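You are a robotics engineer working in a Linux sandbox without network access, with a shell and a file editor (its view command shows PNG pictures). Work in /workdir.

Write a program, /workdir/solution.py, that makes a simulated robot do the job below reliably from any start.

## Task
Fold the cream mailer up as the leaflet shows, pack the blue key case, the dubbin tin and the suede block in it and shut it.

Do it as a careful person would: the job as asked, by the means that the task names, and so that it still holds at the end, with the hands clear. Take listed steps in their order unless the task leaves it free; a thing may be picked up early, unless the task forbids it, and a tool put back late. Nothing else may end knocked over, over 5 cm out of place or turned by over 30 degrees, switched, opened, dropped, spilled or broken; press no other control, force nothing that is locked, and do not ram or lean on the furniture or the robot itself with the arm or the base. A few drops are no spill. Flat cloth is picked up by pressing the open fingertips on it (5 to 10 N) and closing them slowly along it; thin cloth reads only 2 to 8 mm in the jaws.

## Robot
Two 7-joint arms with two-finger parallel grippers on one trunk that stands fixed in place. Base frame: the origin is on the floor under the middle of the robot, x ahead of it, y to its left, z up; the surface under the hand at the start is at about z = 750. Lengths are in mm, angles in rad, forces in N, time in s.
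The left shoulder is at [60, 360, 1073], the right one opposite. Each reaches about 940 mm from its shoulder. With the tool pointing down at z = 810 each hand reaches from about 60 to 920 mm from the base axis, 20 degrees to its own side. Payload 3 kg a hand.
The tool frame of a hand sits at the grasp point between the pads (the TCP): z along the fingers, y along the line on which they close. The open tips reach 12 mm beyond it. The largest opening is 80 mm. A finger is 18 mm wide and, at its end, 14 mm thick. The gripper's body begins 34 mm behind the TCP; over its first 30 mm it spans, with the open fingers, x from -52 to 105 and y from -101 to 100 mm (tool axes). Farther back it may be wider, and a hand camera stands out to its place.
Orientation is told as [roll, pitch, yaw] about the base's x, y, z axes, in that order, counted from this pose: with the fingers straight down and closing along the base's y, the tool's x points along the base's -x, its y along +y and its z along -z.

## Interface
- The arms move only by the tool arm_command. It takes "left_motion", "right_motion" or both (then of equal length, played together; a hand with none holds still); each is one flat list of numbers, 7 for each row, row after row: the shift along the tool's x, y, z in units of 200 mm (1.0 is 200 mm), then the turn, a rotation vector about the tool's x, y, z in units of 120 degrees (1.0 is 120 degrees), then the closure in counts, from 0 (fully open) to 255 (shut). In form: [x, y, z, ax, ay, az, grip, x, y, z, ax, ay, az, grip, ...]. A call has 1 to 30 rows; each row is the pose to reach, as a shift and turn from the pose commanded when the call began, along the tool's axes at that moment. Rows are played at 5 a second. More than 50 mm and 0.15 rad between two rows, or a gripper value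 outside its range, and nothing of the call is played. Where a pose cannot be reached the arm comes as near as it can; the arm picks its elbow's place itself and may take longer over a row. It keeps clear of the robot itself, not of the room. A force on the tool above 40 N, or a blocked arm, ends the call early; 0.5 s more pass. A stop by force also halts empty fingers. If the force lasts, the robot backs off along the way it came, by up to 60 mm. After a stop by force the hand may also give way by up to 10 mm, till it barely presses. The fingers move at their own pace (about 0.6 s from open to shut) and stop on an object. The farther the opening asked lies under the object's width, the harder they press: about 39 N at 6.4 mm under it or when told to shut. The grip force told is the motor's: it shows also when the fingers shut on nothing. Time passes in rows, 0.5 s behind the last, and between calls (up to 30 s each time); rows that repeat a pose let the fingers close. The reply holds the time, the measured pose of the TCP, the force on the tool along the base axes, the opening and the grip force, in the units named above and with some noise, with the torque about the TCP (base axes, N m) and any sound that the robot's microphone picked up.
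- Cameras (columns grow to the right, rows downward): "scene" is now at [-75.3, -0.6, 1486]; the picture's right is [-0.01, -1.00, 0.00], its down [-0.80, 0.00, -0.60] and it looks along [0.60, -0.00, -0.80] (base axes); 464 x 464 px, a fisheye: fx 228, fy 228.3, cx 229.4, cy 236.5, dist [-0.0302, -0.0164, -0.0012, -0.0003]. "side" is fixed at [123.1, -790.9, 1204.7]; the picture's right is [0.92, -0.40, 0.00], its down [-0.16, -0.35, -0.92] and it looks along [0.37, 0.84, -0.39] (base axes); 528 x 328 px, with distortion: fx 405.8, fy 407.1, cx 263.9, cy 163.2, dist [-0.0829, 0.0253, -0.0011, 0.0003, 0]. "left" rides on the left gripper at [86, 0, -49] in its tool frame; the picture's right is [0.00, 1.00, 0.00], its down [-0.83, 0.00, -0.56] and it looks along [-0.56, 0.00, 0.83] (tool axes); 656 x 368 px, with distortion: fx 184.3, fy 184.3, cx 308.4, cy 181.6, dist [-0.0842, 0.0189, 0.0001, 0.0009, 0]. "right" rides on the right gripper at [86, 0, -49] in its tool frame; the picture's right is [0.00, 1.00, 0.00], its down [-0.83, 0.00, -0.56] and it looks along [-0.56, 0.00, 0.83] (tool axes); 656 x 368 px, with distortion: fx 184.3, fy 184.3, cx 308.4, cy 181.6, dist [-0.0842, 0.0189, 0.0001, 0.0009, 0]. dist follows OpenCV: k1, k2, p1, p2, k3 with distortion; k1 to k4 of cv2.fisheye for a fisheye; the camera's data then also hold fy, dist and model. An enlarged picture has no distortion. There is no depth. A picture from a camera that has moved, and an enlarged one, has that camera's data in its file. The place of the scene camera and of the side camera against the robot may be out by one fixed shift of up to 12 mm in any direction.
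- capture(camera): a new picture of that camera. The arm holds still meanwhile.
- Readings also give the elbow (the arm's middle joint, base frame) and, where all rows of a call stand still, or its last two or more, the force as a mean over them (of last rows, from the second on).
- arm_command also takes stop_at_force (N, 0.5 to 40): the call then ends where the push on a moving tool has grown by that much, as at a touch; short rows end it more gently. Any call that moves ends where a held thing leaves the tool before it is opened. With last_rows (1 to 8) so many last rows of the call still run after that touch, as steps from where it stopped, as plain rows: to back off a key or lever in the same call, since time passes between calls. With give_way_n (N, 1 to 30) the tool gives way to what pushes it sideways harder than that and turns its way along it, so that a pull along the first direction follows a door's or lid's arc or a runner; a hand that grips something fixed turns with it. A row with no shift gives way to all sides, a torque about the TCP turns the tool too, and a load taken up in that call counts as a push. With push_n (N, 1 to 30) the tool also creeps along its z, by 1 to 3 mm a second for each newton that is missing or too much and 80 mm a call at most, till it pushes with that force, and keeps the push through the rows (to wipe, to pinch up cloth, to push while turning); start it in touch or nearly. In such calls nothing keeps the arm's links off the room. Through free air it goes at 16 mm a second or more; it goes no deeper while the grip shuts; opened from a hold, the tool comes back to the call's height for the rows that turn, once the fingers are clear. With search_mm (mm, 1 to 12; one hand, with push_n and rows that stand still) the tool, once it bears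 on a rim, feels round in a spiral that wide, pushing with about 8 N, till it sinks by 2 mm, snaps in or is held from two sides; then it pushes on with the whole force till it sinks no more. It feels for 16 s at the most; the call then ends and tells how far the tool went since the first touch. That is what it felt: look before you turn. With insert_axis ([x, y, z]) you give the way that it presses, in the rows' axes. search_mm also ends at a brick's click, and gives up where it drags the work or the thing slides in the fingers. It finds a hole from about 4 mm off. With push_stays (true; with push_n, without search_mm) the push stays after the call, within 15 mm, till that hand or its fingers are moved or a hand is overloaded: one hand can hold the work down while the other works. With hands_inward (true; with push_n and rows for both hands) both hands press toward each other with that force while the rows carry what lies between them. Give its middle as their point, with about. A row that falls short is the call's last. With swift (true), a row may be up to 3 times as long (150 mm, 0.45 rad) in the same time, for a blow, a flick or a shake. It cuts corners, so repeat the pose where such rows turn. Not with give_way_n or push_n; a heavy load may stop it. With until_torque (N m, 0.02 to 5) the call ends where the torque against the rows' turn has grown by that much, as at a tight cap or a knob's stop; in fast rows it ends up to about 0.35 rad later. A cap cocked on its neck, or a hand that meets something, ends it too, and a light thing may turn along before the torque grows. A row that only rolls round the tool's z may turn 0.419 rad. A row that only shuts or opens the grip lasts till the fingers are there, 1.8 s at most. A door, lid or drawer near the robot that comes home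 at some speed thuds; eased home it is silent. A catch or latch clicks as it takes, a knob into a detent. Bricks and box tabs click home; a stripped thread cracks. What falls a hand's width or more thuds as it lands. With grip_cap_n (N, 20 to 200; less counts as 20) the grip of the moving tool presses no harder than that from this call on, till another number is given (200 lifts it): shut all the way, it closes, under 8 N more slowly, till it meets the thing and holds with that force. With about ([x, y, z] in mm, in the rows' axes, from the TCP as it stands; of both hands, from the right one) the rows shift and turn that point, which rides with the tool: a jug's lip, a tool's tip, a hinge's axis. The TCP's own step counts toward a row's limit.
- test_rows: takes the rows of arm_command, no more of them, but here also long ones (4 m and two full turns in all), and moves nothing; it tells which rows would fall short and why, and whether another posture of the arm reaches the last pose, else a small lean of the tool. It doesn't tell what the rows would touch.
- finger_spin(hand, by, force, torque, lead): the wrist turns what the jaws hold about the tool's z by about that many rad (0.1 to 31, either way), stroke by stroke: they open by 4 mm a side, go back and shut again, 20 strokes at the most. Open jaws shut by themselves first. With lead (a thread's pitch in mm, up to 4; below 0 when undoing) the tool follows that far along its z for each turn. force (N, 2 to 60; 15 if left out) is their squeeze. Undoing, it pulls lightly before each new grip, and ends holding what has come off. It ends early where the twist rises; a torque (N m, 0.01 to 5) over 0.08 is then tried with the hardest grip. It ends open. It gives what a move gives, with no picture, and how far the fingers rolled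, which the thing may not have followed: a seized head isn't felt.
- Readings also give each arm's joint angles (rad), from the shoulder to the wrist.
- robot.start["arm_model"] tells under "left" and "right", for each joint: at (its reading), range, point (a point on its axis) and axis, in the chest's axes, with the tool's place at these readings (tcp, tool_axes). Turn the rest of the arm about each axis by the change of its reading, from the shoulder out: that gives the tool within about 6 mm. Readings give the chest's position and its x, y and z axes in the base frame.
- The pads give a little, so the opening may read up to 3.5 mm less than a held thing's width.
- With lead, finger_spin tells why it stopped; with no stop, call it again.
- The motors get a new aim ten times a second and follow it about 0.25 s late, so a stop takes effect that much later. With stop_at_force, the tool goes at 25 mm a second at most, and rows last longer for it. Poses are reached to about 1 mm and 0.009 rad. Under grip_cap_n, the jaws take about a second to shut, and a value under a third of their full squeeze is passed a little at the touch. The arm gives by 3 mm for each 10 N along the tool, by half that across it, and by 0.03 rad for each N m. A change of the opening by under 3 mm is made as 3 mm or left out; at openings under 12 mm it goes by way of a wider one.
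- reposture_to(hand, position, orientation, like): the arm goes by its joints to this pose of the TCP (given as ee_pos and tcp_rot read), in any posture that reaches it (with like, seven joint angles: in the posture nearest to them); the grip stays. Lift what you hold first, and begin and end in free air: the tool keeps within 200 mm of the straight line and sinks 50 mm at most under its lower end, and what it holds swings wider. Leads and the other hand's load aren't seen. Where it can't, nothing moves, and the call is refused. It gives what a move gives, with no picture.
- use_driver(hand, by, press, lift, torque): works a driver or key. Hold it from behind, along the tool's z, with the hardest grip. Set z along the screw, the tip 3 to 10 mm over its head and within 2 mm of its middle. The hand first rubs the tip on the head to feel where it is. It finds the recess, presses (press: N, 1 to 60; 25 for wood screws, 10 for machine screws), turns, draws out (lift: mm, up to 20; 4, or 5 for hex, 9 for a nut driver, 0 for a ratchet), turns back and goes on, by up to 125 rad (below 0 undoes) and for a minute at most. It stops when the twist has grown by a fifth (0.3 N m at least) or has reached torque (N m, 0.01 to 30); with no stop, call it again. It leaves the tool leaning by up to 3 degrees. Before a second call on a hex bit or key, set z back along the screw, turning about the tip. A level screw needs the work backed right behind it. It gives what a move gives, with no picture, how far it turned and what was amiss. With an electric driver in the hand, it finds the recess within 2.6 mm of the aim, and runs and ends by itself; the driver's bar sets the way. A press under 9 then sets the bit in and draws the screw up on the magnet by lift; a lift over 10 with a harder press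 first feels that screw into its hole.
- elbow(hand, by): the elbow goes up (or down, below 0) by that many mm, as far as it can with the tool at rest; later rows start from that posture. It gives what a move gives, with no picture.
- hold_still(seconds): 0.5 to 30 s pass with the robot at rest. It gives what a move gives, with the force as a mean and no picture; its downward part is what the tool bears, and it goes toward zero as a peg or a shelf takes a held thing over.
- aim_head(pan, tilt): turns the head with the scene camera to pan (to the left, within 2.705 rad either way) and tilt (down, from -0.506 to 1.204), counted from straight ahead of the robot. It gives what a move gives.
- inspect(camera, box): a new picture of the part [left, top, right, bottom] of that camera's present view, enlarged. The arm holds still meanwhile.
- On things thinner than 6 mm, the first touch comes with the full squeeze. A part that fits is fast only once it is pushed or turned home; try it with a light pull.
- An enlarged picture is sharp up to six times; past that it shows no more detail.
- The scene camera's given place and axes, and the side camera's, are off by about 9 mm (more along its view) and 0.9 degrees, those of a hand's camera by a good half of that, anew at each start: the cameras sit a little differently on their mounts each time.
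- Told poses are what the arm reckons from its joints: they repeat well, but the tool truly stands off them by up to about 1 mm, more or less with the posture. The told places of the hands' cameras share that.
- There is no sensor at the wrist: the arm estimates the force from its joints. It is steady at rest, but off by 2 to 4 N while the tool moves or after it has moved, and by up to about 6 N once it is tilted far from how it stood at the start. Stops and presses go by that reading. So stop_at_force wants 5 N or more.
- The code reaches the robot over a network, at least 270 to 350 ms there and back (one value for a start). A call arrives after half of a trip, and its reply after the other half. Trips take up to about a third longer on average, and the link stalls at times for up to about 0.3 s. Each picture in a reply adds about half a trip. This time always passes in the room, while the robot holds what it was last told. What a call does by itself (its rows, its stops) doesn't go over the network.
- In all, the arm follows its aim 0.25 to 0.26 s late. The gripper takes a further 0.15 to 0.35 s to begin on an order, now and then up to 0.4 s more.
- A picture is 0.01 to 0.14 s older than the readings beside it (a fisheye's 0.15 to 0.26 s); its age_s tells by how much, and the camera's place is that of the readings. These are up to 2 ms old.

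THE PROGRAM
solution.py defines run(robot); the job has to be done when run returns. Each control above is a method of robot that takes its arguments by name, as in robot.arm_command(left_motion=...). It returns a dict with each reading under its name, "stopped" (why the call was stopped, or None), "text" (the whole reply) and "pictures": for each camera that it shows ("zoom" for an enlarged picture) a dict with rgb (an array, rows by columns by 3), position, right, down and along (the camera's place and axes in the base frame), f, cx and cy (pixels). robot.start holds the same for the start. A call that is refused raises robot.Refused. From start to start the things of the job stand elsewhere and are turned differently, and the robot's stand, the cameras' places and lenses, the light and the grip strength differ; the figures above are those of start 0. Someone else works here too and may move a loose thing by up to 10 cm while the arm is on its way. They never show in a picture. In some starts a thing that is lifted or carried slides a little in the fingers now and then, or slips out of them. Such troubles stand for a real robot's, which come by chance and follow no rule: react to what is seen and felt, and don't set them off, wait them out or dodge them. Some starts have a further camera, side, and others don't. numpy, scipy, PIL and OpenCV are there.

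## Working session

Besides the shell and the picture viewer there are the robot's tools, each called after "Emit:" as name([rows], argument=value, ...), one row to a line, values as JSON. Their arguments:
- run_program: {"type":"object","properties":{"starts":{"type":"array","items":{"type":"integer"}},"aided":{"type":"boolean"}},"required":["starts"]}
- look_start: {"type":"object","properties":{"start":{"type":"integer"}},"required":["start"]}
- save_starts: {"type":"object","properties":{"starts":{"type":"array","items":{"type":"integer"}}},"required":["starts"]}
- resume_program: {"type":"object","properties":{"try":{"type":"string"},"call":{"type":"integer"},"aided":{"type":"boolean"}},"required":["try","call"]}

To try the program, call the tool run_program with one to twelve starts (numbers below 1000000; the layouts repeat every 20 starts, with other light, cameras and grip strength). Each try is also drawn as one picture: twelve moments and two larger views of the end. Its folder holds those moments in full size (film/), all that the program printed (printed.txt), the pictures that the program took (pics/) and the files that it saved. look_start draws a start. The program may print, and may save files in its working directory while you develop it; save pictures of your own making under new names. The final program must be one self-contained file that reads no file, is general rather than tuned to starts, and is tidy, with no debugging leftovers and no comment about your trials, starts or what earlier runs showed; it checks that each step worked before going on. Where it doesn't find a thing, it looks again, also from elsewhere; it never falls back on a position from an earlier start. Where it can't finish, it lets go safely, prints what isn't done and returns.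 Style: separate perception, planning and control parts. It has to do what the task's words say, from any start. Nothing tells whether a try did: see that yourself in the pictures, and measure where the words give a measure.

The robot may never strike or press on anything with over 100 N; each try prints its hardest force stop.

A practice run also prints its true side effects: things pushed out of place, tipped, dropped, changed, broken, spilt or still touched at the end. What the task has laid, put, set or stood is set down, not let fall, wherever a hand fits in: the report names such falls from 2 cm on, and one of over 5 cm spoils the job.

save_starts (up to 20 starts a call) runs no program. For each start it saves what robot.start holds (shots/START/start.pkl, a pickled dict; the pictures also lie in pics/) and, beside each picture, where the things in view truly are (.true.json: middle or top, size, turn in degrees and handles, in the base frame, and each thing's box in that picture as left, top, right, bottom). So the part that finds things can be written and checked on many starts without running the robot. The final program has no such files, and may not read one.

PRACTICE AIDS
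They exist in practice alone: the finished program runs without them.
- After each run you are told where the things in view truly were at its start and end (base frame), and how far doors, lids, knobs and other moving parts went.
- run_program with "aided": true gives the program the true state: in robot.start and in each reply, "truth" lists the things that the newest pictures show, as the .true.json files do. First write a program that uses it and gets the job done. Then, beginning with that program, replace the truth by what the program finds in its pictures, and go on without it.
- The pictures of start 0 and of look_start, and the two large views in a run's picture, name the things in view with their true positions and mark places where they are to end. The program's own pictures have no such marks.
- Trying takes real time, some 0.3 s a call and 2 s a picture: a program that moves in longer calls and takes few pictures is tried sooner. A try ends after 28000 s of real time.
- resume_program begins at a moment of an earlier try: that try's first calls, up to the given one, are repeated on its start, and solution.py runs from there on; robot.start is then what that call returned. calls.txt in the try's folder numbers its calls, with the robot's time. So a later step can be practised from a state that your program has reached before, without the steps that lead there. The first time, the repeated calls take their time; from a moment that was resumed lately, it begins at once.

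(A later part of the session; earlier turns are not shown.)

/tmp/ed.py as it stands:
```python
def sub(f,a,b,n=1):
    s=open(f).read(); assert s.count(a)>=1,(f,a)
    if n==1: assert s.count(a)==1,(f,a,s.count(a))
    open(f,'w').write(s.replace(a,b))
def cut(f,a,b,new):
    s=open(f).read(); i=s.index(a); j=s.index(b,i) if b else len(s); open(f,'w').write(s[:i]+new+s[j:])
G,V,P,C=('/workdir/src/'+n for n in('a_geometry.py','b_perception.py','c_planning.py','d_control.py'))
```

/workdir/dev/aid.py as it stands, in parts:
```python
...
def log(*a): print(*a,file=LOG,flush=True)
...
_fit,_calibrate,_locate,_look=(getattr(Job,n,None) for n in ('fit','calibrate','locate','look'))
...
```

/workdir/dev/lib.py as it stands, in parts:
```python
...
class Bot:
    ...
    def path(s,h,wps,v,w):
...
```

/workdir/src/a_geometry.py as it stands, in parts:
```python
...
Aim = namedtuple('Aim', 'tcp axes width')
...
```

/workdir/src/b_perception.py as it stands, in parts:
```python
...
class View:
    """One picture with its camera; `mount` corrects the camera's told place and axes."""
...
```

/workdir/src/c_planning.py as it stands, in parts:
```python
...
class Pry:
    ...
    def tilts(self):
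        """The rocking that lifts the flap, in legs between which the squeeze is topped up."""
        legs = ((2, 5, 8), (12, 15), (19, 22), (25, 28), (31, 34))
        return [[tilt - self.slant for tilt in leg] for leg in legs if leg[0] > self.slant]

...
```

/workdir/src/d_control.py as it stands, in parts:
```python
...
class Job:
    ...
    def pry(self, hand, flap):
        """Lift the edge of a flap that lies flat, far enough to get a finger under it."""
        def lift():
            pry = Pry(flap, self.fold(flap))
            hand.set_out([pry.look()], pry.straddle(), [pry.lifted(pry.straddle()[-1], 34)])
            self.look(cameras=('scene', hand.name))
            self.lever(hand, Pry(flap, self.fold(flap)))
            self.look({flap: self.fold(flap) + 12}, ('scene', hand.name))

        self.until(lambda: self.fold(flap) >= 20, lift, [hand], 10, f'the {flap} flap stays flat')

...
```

Emit:
run_program(starts=[29,34,31,36], aided=true)

```text
start 29: the program ran to its end; ended at 357 s after 186 calls; force stops 2, the hardest at 40 N; side effects: none; picture: runs/051_start29/film.png
truly, at the start (base frame, mm): cream mailer middle [514.0, 136.0, 751.0], turned 147.0 degrees; blue key case middle [490.0, 380.0, 758.0], turned 68.0 degrees; cream mailer inside top [511.0, 133.0, 753.0], turned 147.0 degrees; dubbin tin middle [646.0, -102.0, 758.0], turned -90.0 degrees; suede block middle [573.0, -176.0, 758.0], turned -5.0 degrees; cream mailer right front ear middle [463.0, 271.0, 751.0], turned to -0.0 degrees (shut 90.0, open 0.0); cream mailer right wall top middle [381.0, 222.0, 751.0], turned to 0.0 degrees (shut 90.0, open 0.0); cream mailer right outer wall middle [409.0, 204.0, 751.0], turned to -0.0 degrees (shut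 90.0, open 0.0); cream mailer right inner wall middle [353.0, 240.0, 751.0], turned to 0.0 degrees (shut 90.0, open 0.0); cream mailer front wall middle [561.0, 209.0, 751.0], turned to 0.0 degrees (shut 90.0, open 0.0); cream mailer left lid wing middle [508.0, -66.0, 751.0], turned to 0.0 degrees (shut 90.0, open 0.0); cream mailer right back ear middle [371.0, 127.0, 751.0], turned to 0.0 degrees (shut 90.0, open 0.0); cream mailer tuck flap middle [376.0, -77.0, 751.0], turned to -0.0 degrees (shut 90.0, open 0.0); cream mailer lid middle [420.0, -9.0, 751.0], turned to -0.0 degrees (shut 90.0, open 0.0); cream mailer left back ear middle [564.0, 2.0, 751.0], turned to 0.0 degrees (shut 90.0, open 0.0); cream mailer back wall middle [466.0, 63.0, 751.0], turned to -0.0 degrees (shut 90.0, open 0.0)
truly, at the end (base frame, mm): cream mailer middle [491.0, 95.0, 751.0], turned -90.0 degrees; blue key case middle [489.0, 422.0, 758.0], turned 180.0 degrees; cream mailer inside top [495.0, 95.0, 753.0], turned -90.0 degrees; dubbin tin middle [679.0, -186.0, 758.0], turned -90.0 degrees; suede block middle [609.0, -181.0, 758.0], turned -51.0 degrees; cream mailer front wall middle [429.0, 95.0, 781.0], turned to 79.9 degrees (shut 90.0, open 0.0); cream mailer left front ear middle [429.0, 210.0, 780.0], turned to -0.7 degrees (shut 90.0, open 0.0); cream mailer lid middle [572.0, 96.0, 865.0], turned to 0.5 degrees (shut 90.0, open 0.0); cream mailer tuck flap middle [579.0, 96.0, 945.0], turned to 23.2 degrees (shut 90.0, open 0.0); cream mailer left lid wing middle [572.0, 200.0, 865.0], turned to 0.3 degrees (shut 90.0, open 0.0); cream mailer back wall middle [554.0, 95.0, 781.0], turned to 77.4 degrees (shut 90.0, open 0.0); cream mailer left outer wall middle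 [490.0, 219.0, 752.0], turned to 0.1 degrees (shut 90.0, open 0.0); cream mailer left back ear middle [556.0, 210.0, 779.0], turned to -6.2 degrees (shut 90.0, open 0.0); cream mailer right front ear middle [430.0, -20.0, 780.0], turned to -0.7 degrees (shut 90.0, open 0.0); cream mailer left wall top middle [490.0, 253.0, 752.0], turned to -0.1 degrees (shut 90.0, open 0.0); cream mailer right lid wing middle [573.0, -9.0, 865.0], turned to 0.3 degrees (shut 90.0, open 0.0)
truly, parts that move: cream mailer right front ear turns from 90 (shut) to 0 (open) degrees: -0 at the start, -7.5 to -0 on the way, -0.7 at the end; cream mailer right wall top turns from 90 (shut) to 0 (open) degrees: 0 at the start, -0.2 to 0 on the way, 0 at the end; cream mailer right outer wall turns from 90 (shut) to 0 (open) degrees: -0 at the start, -0 to 0.2 on the way, 0 at the end; cream mailer right inner wall turns from 90 (shut) to 0 (open) degrees: 0 at the start, -0.1 to 0 on the way, -0.1 at the end; cream mailer front wall turns from 90 (shut) to 0 (open) degrees: 0 at the start, 0 to 139.1 on the way, 79.9 at the end; cream mailer left lid wing turns from 90 (shut) to 0 (open) degrees: 0 at the start, 0 to 0.3 on the way, 0.3 at the end; cream mailer right back ear turns from 90 (shut) to 0 (open) degrees: 0 at the start, -20.2 to 0.4 on the way, -6.2 at the end; cream mailer tuck flap turns from 90 (shut) to 0 (open) degrees: -0 at the start, -0 to 49.6 on the way, 23.2 at the end
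OK 355 s, real 537 s

start 34: the program ran to its end; ended at 494 s after 266 calls; force stops 3, the hardest at 40 N; side effects: none; picture: runs/051_start34/film.png
truly, at the start (base frame, mm): cream mailer middle [530.0, 0.0, 751.0], turned 67.0 degrees; blue key case middle [587.0, 334.0, 758.0], turned 70.0 degrees; cream mailer inside top [526.0, 1.0, 753.0], turned 67.0 degrees; dubbin tin middle [401.0, -285.0, 758.0], turned -69.0 degrees; suede block middle [619.0, -249.0, 758.0], turned 6.0 degrees; cream mailer left inner wall middle [454.0, -176.0, 751.0], turned to 0.0 degrees (shut 90.0, open 0.0); cream mailer left wall top middle [467.0, -145.0, 751.0], turned to 0.0 degrees (shut 90.0, open 0.0); cream mailer left front ear middle [563.0, -140.0, 751.0], turned to -0.0 degrees (shut 90.0, open 0.0); cream mailer left outer wall middle [480.0, -114.0, 751.0], turned to -0.0 degrees (shut 90.0, open 0.0); cream mailer left back ear middle [406.0, -72.0, 751.0], turned to 0.0 degrees (shut 90.0, open 0.0); cream mailer front wall middle [609.0, -35.0, 751.0], turned to 0.0 degrees (shut 90.0, open 0.0); cream mailer right back ear middle [497.0, 139.0, 751.0], turned to 0.0 degrees (shut 90.0, open 0.0); cream mailer right inner wall middle [606.0, 175.0, 751.0], turned to 0.0 degrees (shut 90.0, open 0.0); cream mailer right wall top middle [593.0, 144.0, 751.0], turned to 0.0 degrees (shut 90.0, open 0.0); cream mailer right lid wing middle [413.0, 164.0, 751.0], turned to 0.0 degrees (shut 90.0, open 0.0); cream mailer right outer wall middle [579.0, 113.0, 751.0], turned to -0.0 degrees (shut 90.0, open 0.0)
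truly, at the end (base frame, mm): cream mailer middle [492.0, 0.0, 751.0], turned -90.0 degrees; blue key case middle [587.0, 334.0, 758.0], turned 70.0 degrees; cream mailer inside top [496.0, 0.0, 753.0], turned -90.0 degrees; dubbin tin middle [401.0, -285.0, 758.0], turned -69.0 degrees; suede block middle [636.0, -286.0, 758.0], turned 0.0 degrees; cream mailer front wall middle [432.0, 0.0, 782.0], turned to 83.2 degrees (shut 90.0, open 0.0); cream mailer right front ear middle [429.0, -115.0, 780.0], turned to -7.0 degrees (shut 90.0, open 0.0); cream mailer lid middle [571.0, 0.0, 865.0], turned to 0.7 degrees (shut 90.0, open 0.0); cream mailer tuck flap middle [574.0, 0.0, 945.0], turned to 26.9 degrees (shut 90.0, open 0.0); cream mailer right lid wing middle [571.0, -105.0, 866.0], turned to 0.3 degrees (shut 90.0, open 0.0); cream mailer back wall middle [554.0, 0.0, 782.0], turned to 78.4 degrees (shut 90.0, open 0.0); cream mailer right outer wall middle [492.0, -124.0, 752.0], turned to 0.2 degrees (shut 90.0, open 0.0); cream mailer right back ear middle [557.0, -115.0, 780.0], turned to -6.1 degrees (shut 90.0, open 0.0); cream mailer left front ear middle [429.0, 115.0, 780.0], turned to -7.0 degrees (shut 90.0, open 0.0); cream mailer right wall top middle [492.0, -158.0, 752.0], turned to 0.1 degrees (shut 90.0, open 0.0); cream mailer left lid wing middle [571.0, 104.0, 866.0], turned to 0.2 degrees (shut 90.0, open 0.0)
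truly, parts that move: cream mailer left inner wall turns from 90 (shut) to 0 (open) degrees: 0 at the start, 0 to 0.2 on the way, 0.1 at the end; cream mailer left wall top turns from 90 (shut) to 0 (open) degrees: 0 at the start, -0.2 to 0.1 on the way, -0.2 at the end; cream mailer left front ear turns from 90 (shut) to 0 (open) degrees: -0 at the start, -20.8 to -0 on the way, -7 at the end; cream mailer left outer wall turns from 90 (shut) to 0 (open) degrees: -0 at the start, -0 to 0.5 on the way, 0 at the end; cream mailer left back ear turns from 90 (shut) to 0 (open) degrees: 0 at the start, -20.1 to 0.2 on the way, -6.1 at the end; cream mailer front wall turns from 90 (shut) to 0 (open) degrees: 0 at the start, 0 to 146.7 on the way, 83.2 at the end; cream mailer right back ear turns from 90 (shut) to 0 (open) degrees: 0 at the start, -20.1 to 0.1 on the way, -6.1 at the end; cream mailer right inner wall turns from 90 (shut) to 0 (open) degrees: 0 at the start, 0 to 0.2 on the way, 0.1 at the end
OK 492 s, real 733 s

start 31: the program ran to its end; ended at 488 s after 284 calls; force stops 2, the hardest at 40 N; side effects: none; picture: runs/051_start31/film.png
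truly, at the start (base frame, mm): cream mailer middle [625.0, -182.0, 751.0], turned -5.0 degrees; blue key case middle [537.0, 274.0, 758.0], turned -47.0 degrees; cream mailer inside top [625.0, -178.0, 753.0], turned -5.0 degrees; dubbin tin middle [462.0, -381.0, 758.0], turned 15.0 degrees; suede block middle [774.0, -329.0, 758.0], turned 27.0 degrees; cream mailer lid middle [640.0, -10.0, 751.0], turned to -0.0 degrees (shut 90.0, open 0.0); cream mailer tuck flap middle [647.0, 71.0, 751.0], turned to -0.0 degrees (shut 90.0, open 0.0); cream mailer left lid wing middle [535.0, -1.0, 751.0], turned to 0.0 degrees (shut 90.0, open 0.0); cream mailer back wall middle [632.0, -95.0, 751.0], turned to -0.0 degrees (shut 90.0, open 0.0); cream mailer right lid wing middle [744.0, -19.0, 751.0], turned to 0.0 degrees (shut 90.0, open 0.0); cream mailer left back ear middle [518.0, -87.0, 751.0], turned to 0.0 degrees (shut 90.0, open 0.0); leaflet middle [910.0, 26.0, 895.0], turned -86.0 degrees; cream mailer right back ear middle [747.0, -107.0, 751.0], turned to 0.0 degrees (shut 90.0, open 0.0); cream mailer left front ear middle [503.0, -258.0, 751.0], turned to -0.0 degrees (shut 90.0, open 0.0); cream mailer left outer wall middle [501.0, -172.0, 751.0], turned to -0.0 degrees (shut 90.0, open 0.0); cream mailer left wall top middle [468.0, -169.0, 751.0], turned to 0.0 degrees (shut 90.0, open 0.0)
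truly, at the end (base frame, mm): cream mailer middle [489.0, 0.0, 751.0], turned -90.0 degrees; blue key case middle [542.0, 296.0, 758.0], turned 1.0 degrees; cream mailer inside top [493.0, 0.0, 753.0], turned -90.0 degrees; dubbin tin middle [462.0, -381.0, 758.0], turned 15.0 degrees; suede block middle [781.0, -345.0, 758.0], turned -90.0 degrees; cream mailer front wall middle [427.0, 0.0, 781.0], turned to 78.7 degrees (shut 90.0, open 0.0); cream mailer right front ear middle [427.0, -115.0, 780.0], turned to -0.3 degrees (shut 90.0, open 0.0); cream mailer lid middle [580.0, 0.0, 862.0], turned to 0.1 degrees (shut 90.0, open 0.0); cream mailer right lid wing middle [580.0, -105.0, 863.0], turned to 0.3 degrees (shut 90.0, open 0.0); cream mailer back wall middle [555.0, 0.0, 781.0], turned to 72.8 degrees (shut 90.0, open 0.0); cream mailer tuck flap middle [593.0, 0.0, 941.0], turned to 24.5 degrees (shut 90.0, open 0.0); cream mailer right outer wall middle [489.0, -124.0, 752.0], turned to 0.4 degrees (shut 90.0, open 0.0); cream mailer right back ear middle [556.0, -115.0, 779.0], turned to -4.3 degrees (shut 90.0, open 0.0); cream mailer left front ear middle [427.0, 115.0, 780.0], turned to -0.3 degrees (shut 90.0, open 0.0); cream mailer right wall top middle [489.0, -158.0, 752.0], turned to -0.0 degrees (shut 90.0, open 0.0); cream mailer left lid wing middle [580.0, 104.0, 863.0], turned to 0.2 degrees (shut 90.0, open 0.0)
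truly, parts that move: cream mailer lid turns from 90 (shut) to 0 (open) degrees: -0 at the start, -0 to 9.6 on the way, 0.1 at the end; cream mailer tuck flap turns from 90 (shut) to 0 (open) degrees: -0 at the start, -0 to 46.8 on the way, 24.5 at the end; cream mailer left lid wing turns from 90 (shut) to 0 (open) degrees: 0 at the start, 0 to 0.2 on the way, 0.2 at the end; cream mailer back wall turns from 90 (shut) to 0 (open) degrees: -0 at the start, -0.1 to 144.7 on the way, 72.8 at the end; cream mailer right lid wing turns from 90 (shut) to 0 (open) degrees: 0 at the start, 0 to 0.3 on the way, 0.3 at the end; cream mailer left back ear turns from 90 (shut) to 0 (open) degrees: 0 at the start, -16.9 to 0.1 on the way, -4.3 at the end; cream mailer right back ear turns from 90 (shut) to 0 (open) degrees: 0 at the start, -16.9 to 0.2 on the way, -4.3 at the end; cream mailer left front ear turns from 90 (shut) to 0 (open) degrees: -0 at the start, -9.5 to -0 on the way, -0.3 at the end
OK 487 s, real 725 s

start 36: the program ran to its end; ended at 397 s after 210 calls; force stops 0; side effects: none; picture: runs/051_start36/film.png
truly, at the start (base frame, mm): cream mailer middle [417.0, 24.0, 751.0], turned -65.0 degrees; blue key case middle [768.0, 326.0, 758.0], turned -165.0 degrees; cream mailer inside top [421.0, 26.0, 753.0], turned -65.0 degrees; dubbin tin middle [486.0, -256.0, 758.0], turned -19.0 degrees; suede block middle [556.0, -249.0, 758.0], turned 77.0 degrees; cream mailer left lid wing middle [529.0, 193.0, 751.0], turned to 0.0 degrees (shut 90.0, open 0.0); cream mailer tuck flap middle [647.0, 133.0, 751.0], turned to -0.0 degrees (shut 90.0, open 0.0); cream mailer lid middle [573.0, 98.0, 751.0], turned to -0.0 degrees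 (shut 90.0, open 0.0); cream mailer left back ear middle [445.0, 165.0, 751.0], turned to 0.0 degrees (shut 90.0, open 0.0); leaflet middle [784.0, -25.0, 895.0], turned -94.0 degrees; cream mailer back wall middle [496.0, 62.0, 751.0], turned to -0.0 degrees (shut 90.0, open 0.0); cream mailer right inner wall middle [499.0, -149.0, 751.0], turned to 0.0 degrees (shut 90.0, open 0.0); cream mailer right lid wing middle [618.0, 4.0, 751.0], turned to 0.0 degrees (shut 90.0, open 0.0); cream mailer left wall top middle [350.0, 167.0, 751.0], turned to 0.0 degrees (shut 90.0, open 0.0); cream mailer left outer wall middle [364.0, 136.0, 751.0], turned to -0.0 degrees (shut 90.0, open 0.0); cream mailer left inner wall middle [335.0, 197.0, 751.0], turned to 0.0 degrees (shut 90.0, open 0.0)
truly, at the end (base frame, mm): cream mailer middle [484.0, 0.0, 751.0], turned -90.0 degrees; blue key case middle [768.0, 326.0, 758.0], turned -165.0 degrees; cream mailer inside top [488.0, 0.0, 753.0], turned -90.0 degrees; dubbin tin middle [473.0, -307.0, 758.0], turned -60.0 degrees; suede block middle [572.0, -273.0, 758.0], turned 0.0 degrees; cream mailer front wall middle [424.0, 0.0, 781.0], turned to 82.6 degrees (shut 90.0, open 0.0); cream mailer right front ear middle [422.0, -115.0, 780.0], turned to -6.5 degrees (shut 90.0, open 0.0); cream mailer lid middle [564.0, 0.0, 865.0], turned to 0.6 degrees (shut 90.0, open 0.0); cream mailer tuck flap middle [569.0, 0.0, 945.0], turned to 23.2 degrees (shut 90.0, open 0.0); cream mailer right lid wing middle [564.0, -104.0, 866.0], turned to 0.2 degrees (shut 90.0, open 0.0); cream mailer back wall middle [547.0, 0.0, 782.0], turned to 78.2 degrees (shut 90.0, open 0.0); cream mailer right outer wall middle [485.0, -124.0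, 752.0], turned to 0.1 degrees (shut 90.0, open 0.0); cream mailer right back ear middle [550.0, -115.0, 780.0], turned to -6.0 degrees (shut 90.0, open 0.0); cream mailer left front ear middle [421.0, 115.0, 780.0], turned to -6.5 degrees (shut 90.0, open 0.0); cream mailer right wall top middle [485.0, -158.0, 752.0], turned to -0.0 degrees (shut 90.0, open 0.0); cream mailer left lid wing middle [564.0, 105.0, 866.0], turned to 0.2 degrees (shut 90.0, open 0.0)
truly, parts that move: cream mailer left lid wing turns from 90 (shut) to 0 (open) degrees: 0 at the start, 0 to 0.3 on the way, 0.2 at the end; cream mailer tuck flap turns from 90 (shut) to 0 (open) degrees: -0 at the start, -0 to 49.8 on the way, 23.2 at the end; cream mailer lid turns from 90 (shut) to 0 (open) degrees: -0 at the start, -0 to 9.6 on the way, 0.6 at the end; cream mailer left back ear turns from 90 (shut) to 0 (open) degrees: 0 at the start, -19.7 to 0.3 on the way, -6 at the end; cream mailer back wall turns from 90 (shut) to 0 (open) degrees: -0 at the start, -0 to 146 on the way, 78.2 at the end; cream mailer right inner wall turns from 90 (shut) to 0 (open) degrees: 0 at the start, 0 to 0 on the way, 0 at the end; cream mailer right lid wing turns from 90 (shut) to 0 (open) degrees: 0 at the start, 0 to 0.2 on the way, 0.2 at the end; cream mailer left wall top turns from 90 (shut) to 0 (open) degrees: 0 at the start, -0.2 to 0.1 on the way, -0.1 at the end
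OK 396 s, real 599 s
```

```bash
cd /workdir; cat > /tmp/lv.py <<'E'
import sys,glob,re
for d in sorted(glob.glob('/workdir/runs/%s_*'%sys.argv[1])):
    print(d[-7:]); o=''
    for l in open(d+'/log.txt'):
        m=re.match(r'#(\d+) \d+s lever:(\d+)',l)
        if m:
            h=re.findall(r'[LR]\([^)]*\)\(([^)]*)\) w([\d.]+)( g\d+)?',l)[-1]; a=re.findall(r' [FT]=(\d+)',l)
            if not o: o='#'+m[1]
            o+=' |%s%s%s%s'%(h[0].split()[2],h[2],' a'+a[-1] if a and int(a[-1])<70 else '',' STOP' if '!!' in l else '')
        elif o: print('  ',o); o=''
E
python3 /tmp/lv.py 051
```

```text
start29
   #47 |20 |26 |24 |25 |25 g9 |22 g12 a10 |23 a1 |-0 a1
   #65 |20 g2 a2 |26 g2 a1 |25 g2 a1 |24 g9 a1 |20 g11 a11 |26 g9 a20 |26 g6 a30 |29 g8 a39 |31 g6 a47 |-0 a20
   #142 |16 a1 |21 |24 |24 |25 a1 |25 a1 |26 g9 |24 g7 a11 |24 g11 a20 |26 g7 a31 |25 g6 a40 |26 g7 a49 |-0 a22
start31
   #47 |18 |24 |26 |26 |26 g9 |23 g7 a9 |22 |0
   #64 |16 |23 |24 |30 |23 |26 |26 g6 |24 g10 a10 |23 |-1
   #84 |16 |22 |25 |23 |26 |26 |-0 STOP
   #103 |18 |25 |26 |26 g12 |23 g10 a10 |23 a1 |1 a1 STOP |-0 a1
   #120 |19 a2 |24 a1 |26 a1 |25 a1 |24 a1 |24 a1 |24 g9 a1 |22 g8 a11 |22 g12 a19 |26 g7 a29 |29 g11 a38 |21 a15 |1 a15
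   #143 |17 a15 |24 a14 |25 a14 |24 a14 |23 g12 a14 |21 g6 a28 |26 g9 a38 |27 g3 a46 |24 g3 a55 |1 a24
   #207 |14 a1 |19 |24 |26 |25 g12 |24 g10 a11 |24 |2
   #224 |16 g2 a1 |22 g2 |24 |25 a1 |26 a1 |26 g12 a1 |22 g10 a11 |21 g8 a20 |25 a5 |-2 a5
   #243 |15 a6 |21 a6 |25 g2 a6 |24 a6 |24 g10 a6 |22 g7 a16 |21 g14 a27 |24 g8 a37 |26 g9 a46 |28 a23 |2 a23
start34
   #35 |17 |24 g2 |24 |24 |27 g7 |25 |-1
   #51 |16 g4 |24 g4 |24 g4 |26 g4 |26 g9 |22 g12 a10 |2 STOP
   #71 |15 |24 |24 |24 g7 |22 g11 a10 |22 g9 a19 |5 a3 STOP
   #91 |16 a3 |26 a3 |24 a3 |24 a3 |25 g7 a3 |21 g11 a13 |25 g9 a22 |25 g11 a32 |27 g7 a40 |28 g8 a49 |5 a21 STOP |-1 a21
   #188 |15 g2 a1 |21 g2 |23 |24 |25 g2 |24 g8 |25 g12 a10 |24 |-1
   #206 |13 g2 a2 |21 g2 |22 g2 |25 g2 |25 g2 a1 |26 g2 |26 g9 |22 g12 a11 |24 g10 a20 |27 a6 |-1 a6
   #226 |13 a8 |19 a8 |24 a8 |24 g9 a8 |22 g9 a19 |23 g9 a28 |24 g5 a39 |24 g8 a48 |25 g6 a57 |0 a26
start36
   #61 |21 |26 |24 |26 |25 |25 |25 g8 |23 g11 a10 |23 a2 |-1 a2
   #80 |19 a3 |26 a2 |24 a2 |24 a2 |26 a3 |27 g8 a3 |26 g11 a13 |25 g9 a22 |29 g12 a33 |27 g8 a42 |25 g6 a51 |-1 a23
   #167 |18 |22 |25 |24 |24 |26 a1 |26 g8 |26 g11 a11 |25 g9 a21 |28 g12 a32 |28 g8 a41 |27 g5 a49 |-2 a22
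```

```bash
cd /workdir; python3 - <<'E'
exec(open('/tmp/ed.py').read())
sub(P,"legs = ((2, 5, 8), (12, 15), (19, 22), (25, 28), (31, 34))","legs = ((2, 5, 8, 12, 16), (19, 22), (25, 28), (31, 34))")
sub(P,"for leg in legs if leg[0] > self.slant]","for leg in legs if leg[-2] > self.slant]")
sub(P,"[[tilt - self.slant for tilt in leg]","[[max(0, tilt - self.slant) for tilt in leg]")
sub(C,"lift, [hand], 10,","lift, [hand], 12,")
E
cat > dev/ds.py <<'E'
import pickle,glob,sys,re,time,os
exec(''.join(open(f).read() for f in ('/workdir/src/a_geometry.py','/workdir/src/b_perception.py','/workdir/src/c_planning.py')))
np.set_printoptions(precision=1,suppress=True,linewidth=200)
def load(f): return pickle.load(open(f,'rb'))
def unpack(vs,mounts=None):
    return [View(c,{**p,'rgb':cv2.imdecode(p['rgb'],1)},(mounts or {}).get(c,np.zeros(6)),[Aim(*h) for h in hs]) for c,p,hs in vs]
def sheet(ims,name,w=1600):
    rows=[];cur=[]
    for im in ims:
        if cur and sum(i.shape[1] for i in cur)+im.shape[1]>w: rows.append(cur);cur=[]
        cur.append(im)
    rows.append(cur); out=[]
    for r in rows:
        h=max(i.shape[0] for i in r); o=np.hstack([np.pad(i,((0,h-i.shape[0]),(0,0),(0,0))) for i in r]); out.append(np.pad(o,((0,0),(0,w-o.shape[1]),(0,0))))
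    cv2.imwrite('/workdir/pics/'+name,np.vstack(out)[...,::-1])
E
python3 - <<'E'
exec(open('/workdir/dev/ds.py').read())
fs=sorted(glob.glob('/workdir/runs/048_start24/*_look.pkl')); print([(os.path.basename(f)[:3],len(load(f)['views']),load(f)['loose'][:2]) for f in fs])
ims=[]
for i in (0,9,15,len(fs)-7):
    ims+=[v.picture['rgb'] for v in unpack(load(fs[i])['views'])][:3]
print([i.shape for i in ims]); sheet(ims,'a.png',1780)
E
```

```text
[('045', 2, []), ('053', 2, ['front']), ('060', 2, []), ('067', 2, ['front']), ('077', 2, ['front']), ('084', 2, []), ('090', 2, ['front']), ('095', 3, []), ('112', 2, ['front']), ('118', 2, []), ('125', 2, ['tuck']), ('131', 2, []), ('138', 2, ['tuck']), ('144', 2, []), ('151', 2, ['tuck']), ('167', 2, ['back', 'lid']), ('174', 2, []), ('180', 2, ['front']), ('185', 3, []), ('199', 2, ['right back ear', 'back']), ('209', 2, ['right front ear', 'front']), ('226', 2, ['left back ear', 'back']), ('236', 2, ['left front ear', 'front']), ('242', 3, []), ('261', 3, ['right outer', 'right top']), ('291', 3, ['right outer', 'right top']), ('318', 3, ['left outer', 'left top']), ('333', 3, []), ('350', 3, ['floor', 'front']), ('368', 3, []), ('384', 3, []), ('403', 3, ['left wing']), ('417', 2, ['right wing']), ('432', 3, ['lid', 'tuck'])]
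[(464, 464, 3), (373, 656, 3), (464, 464, 3), (373, 656, 3), (464, 464, 3), (373, 656, 3), (464, 464, 3), (373, 656, 3), (373, 656, 3)]
```

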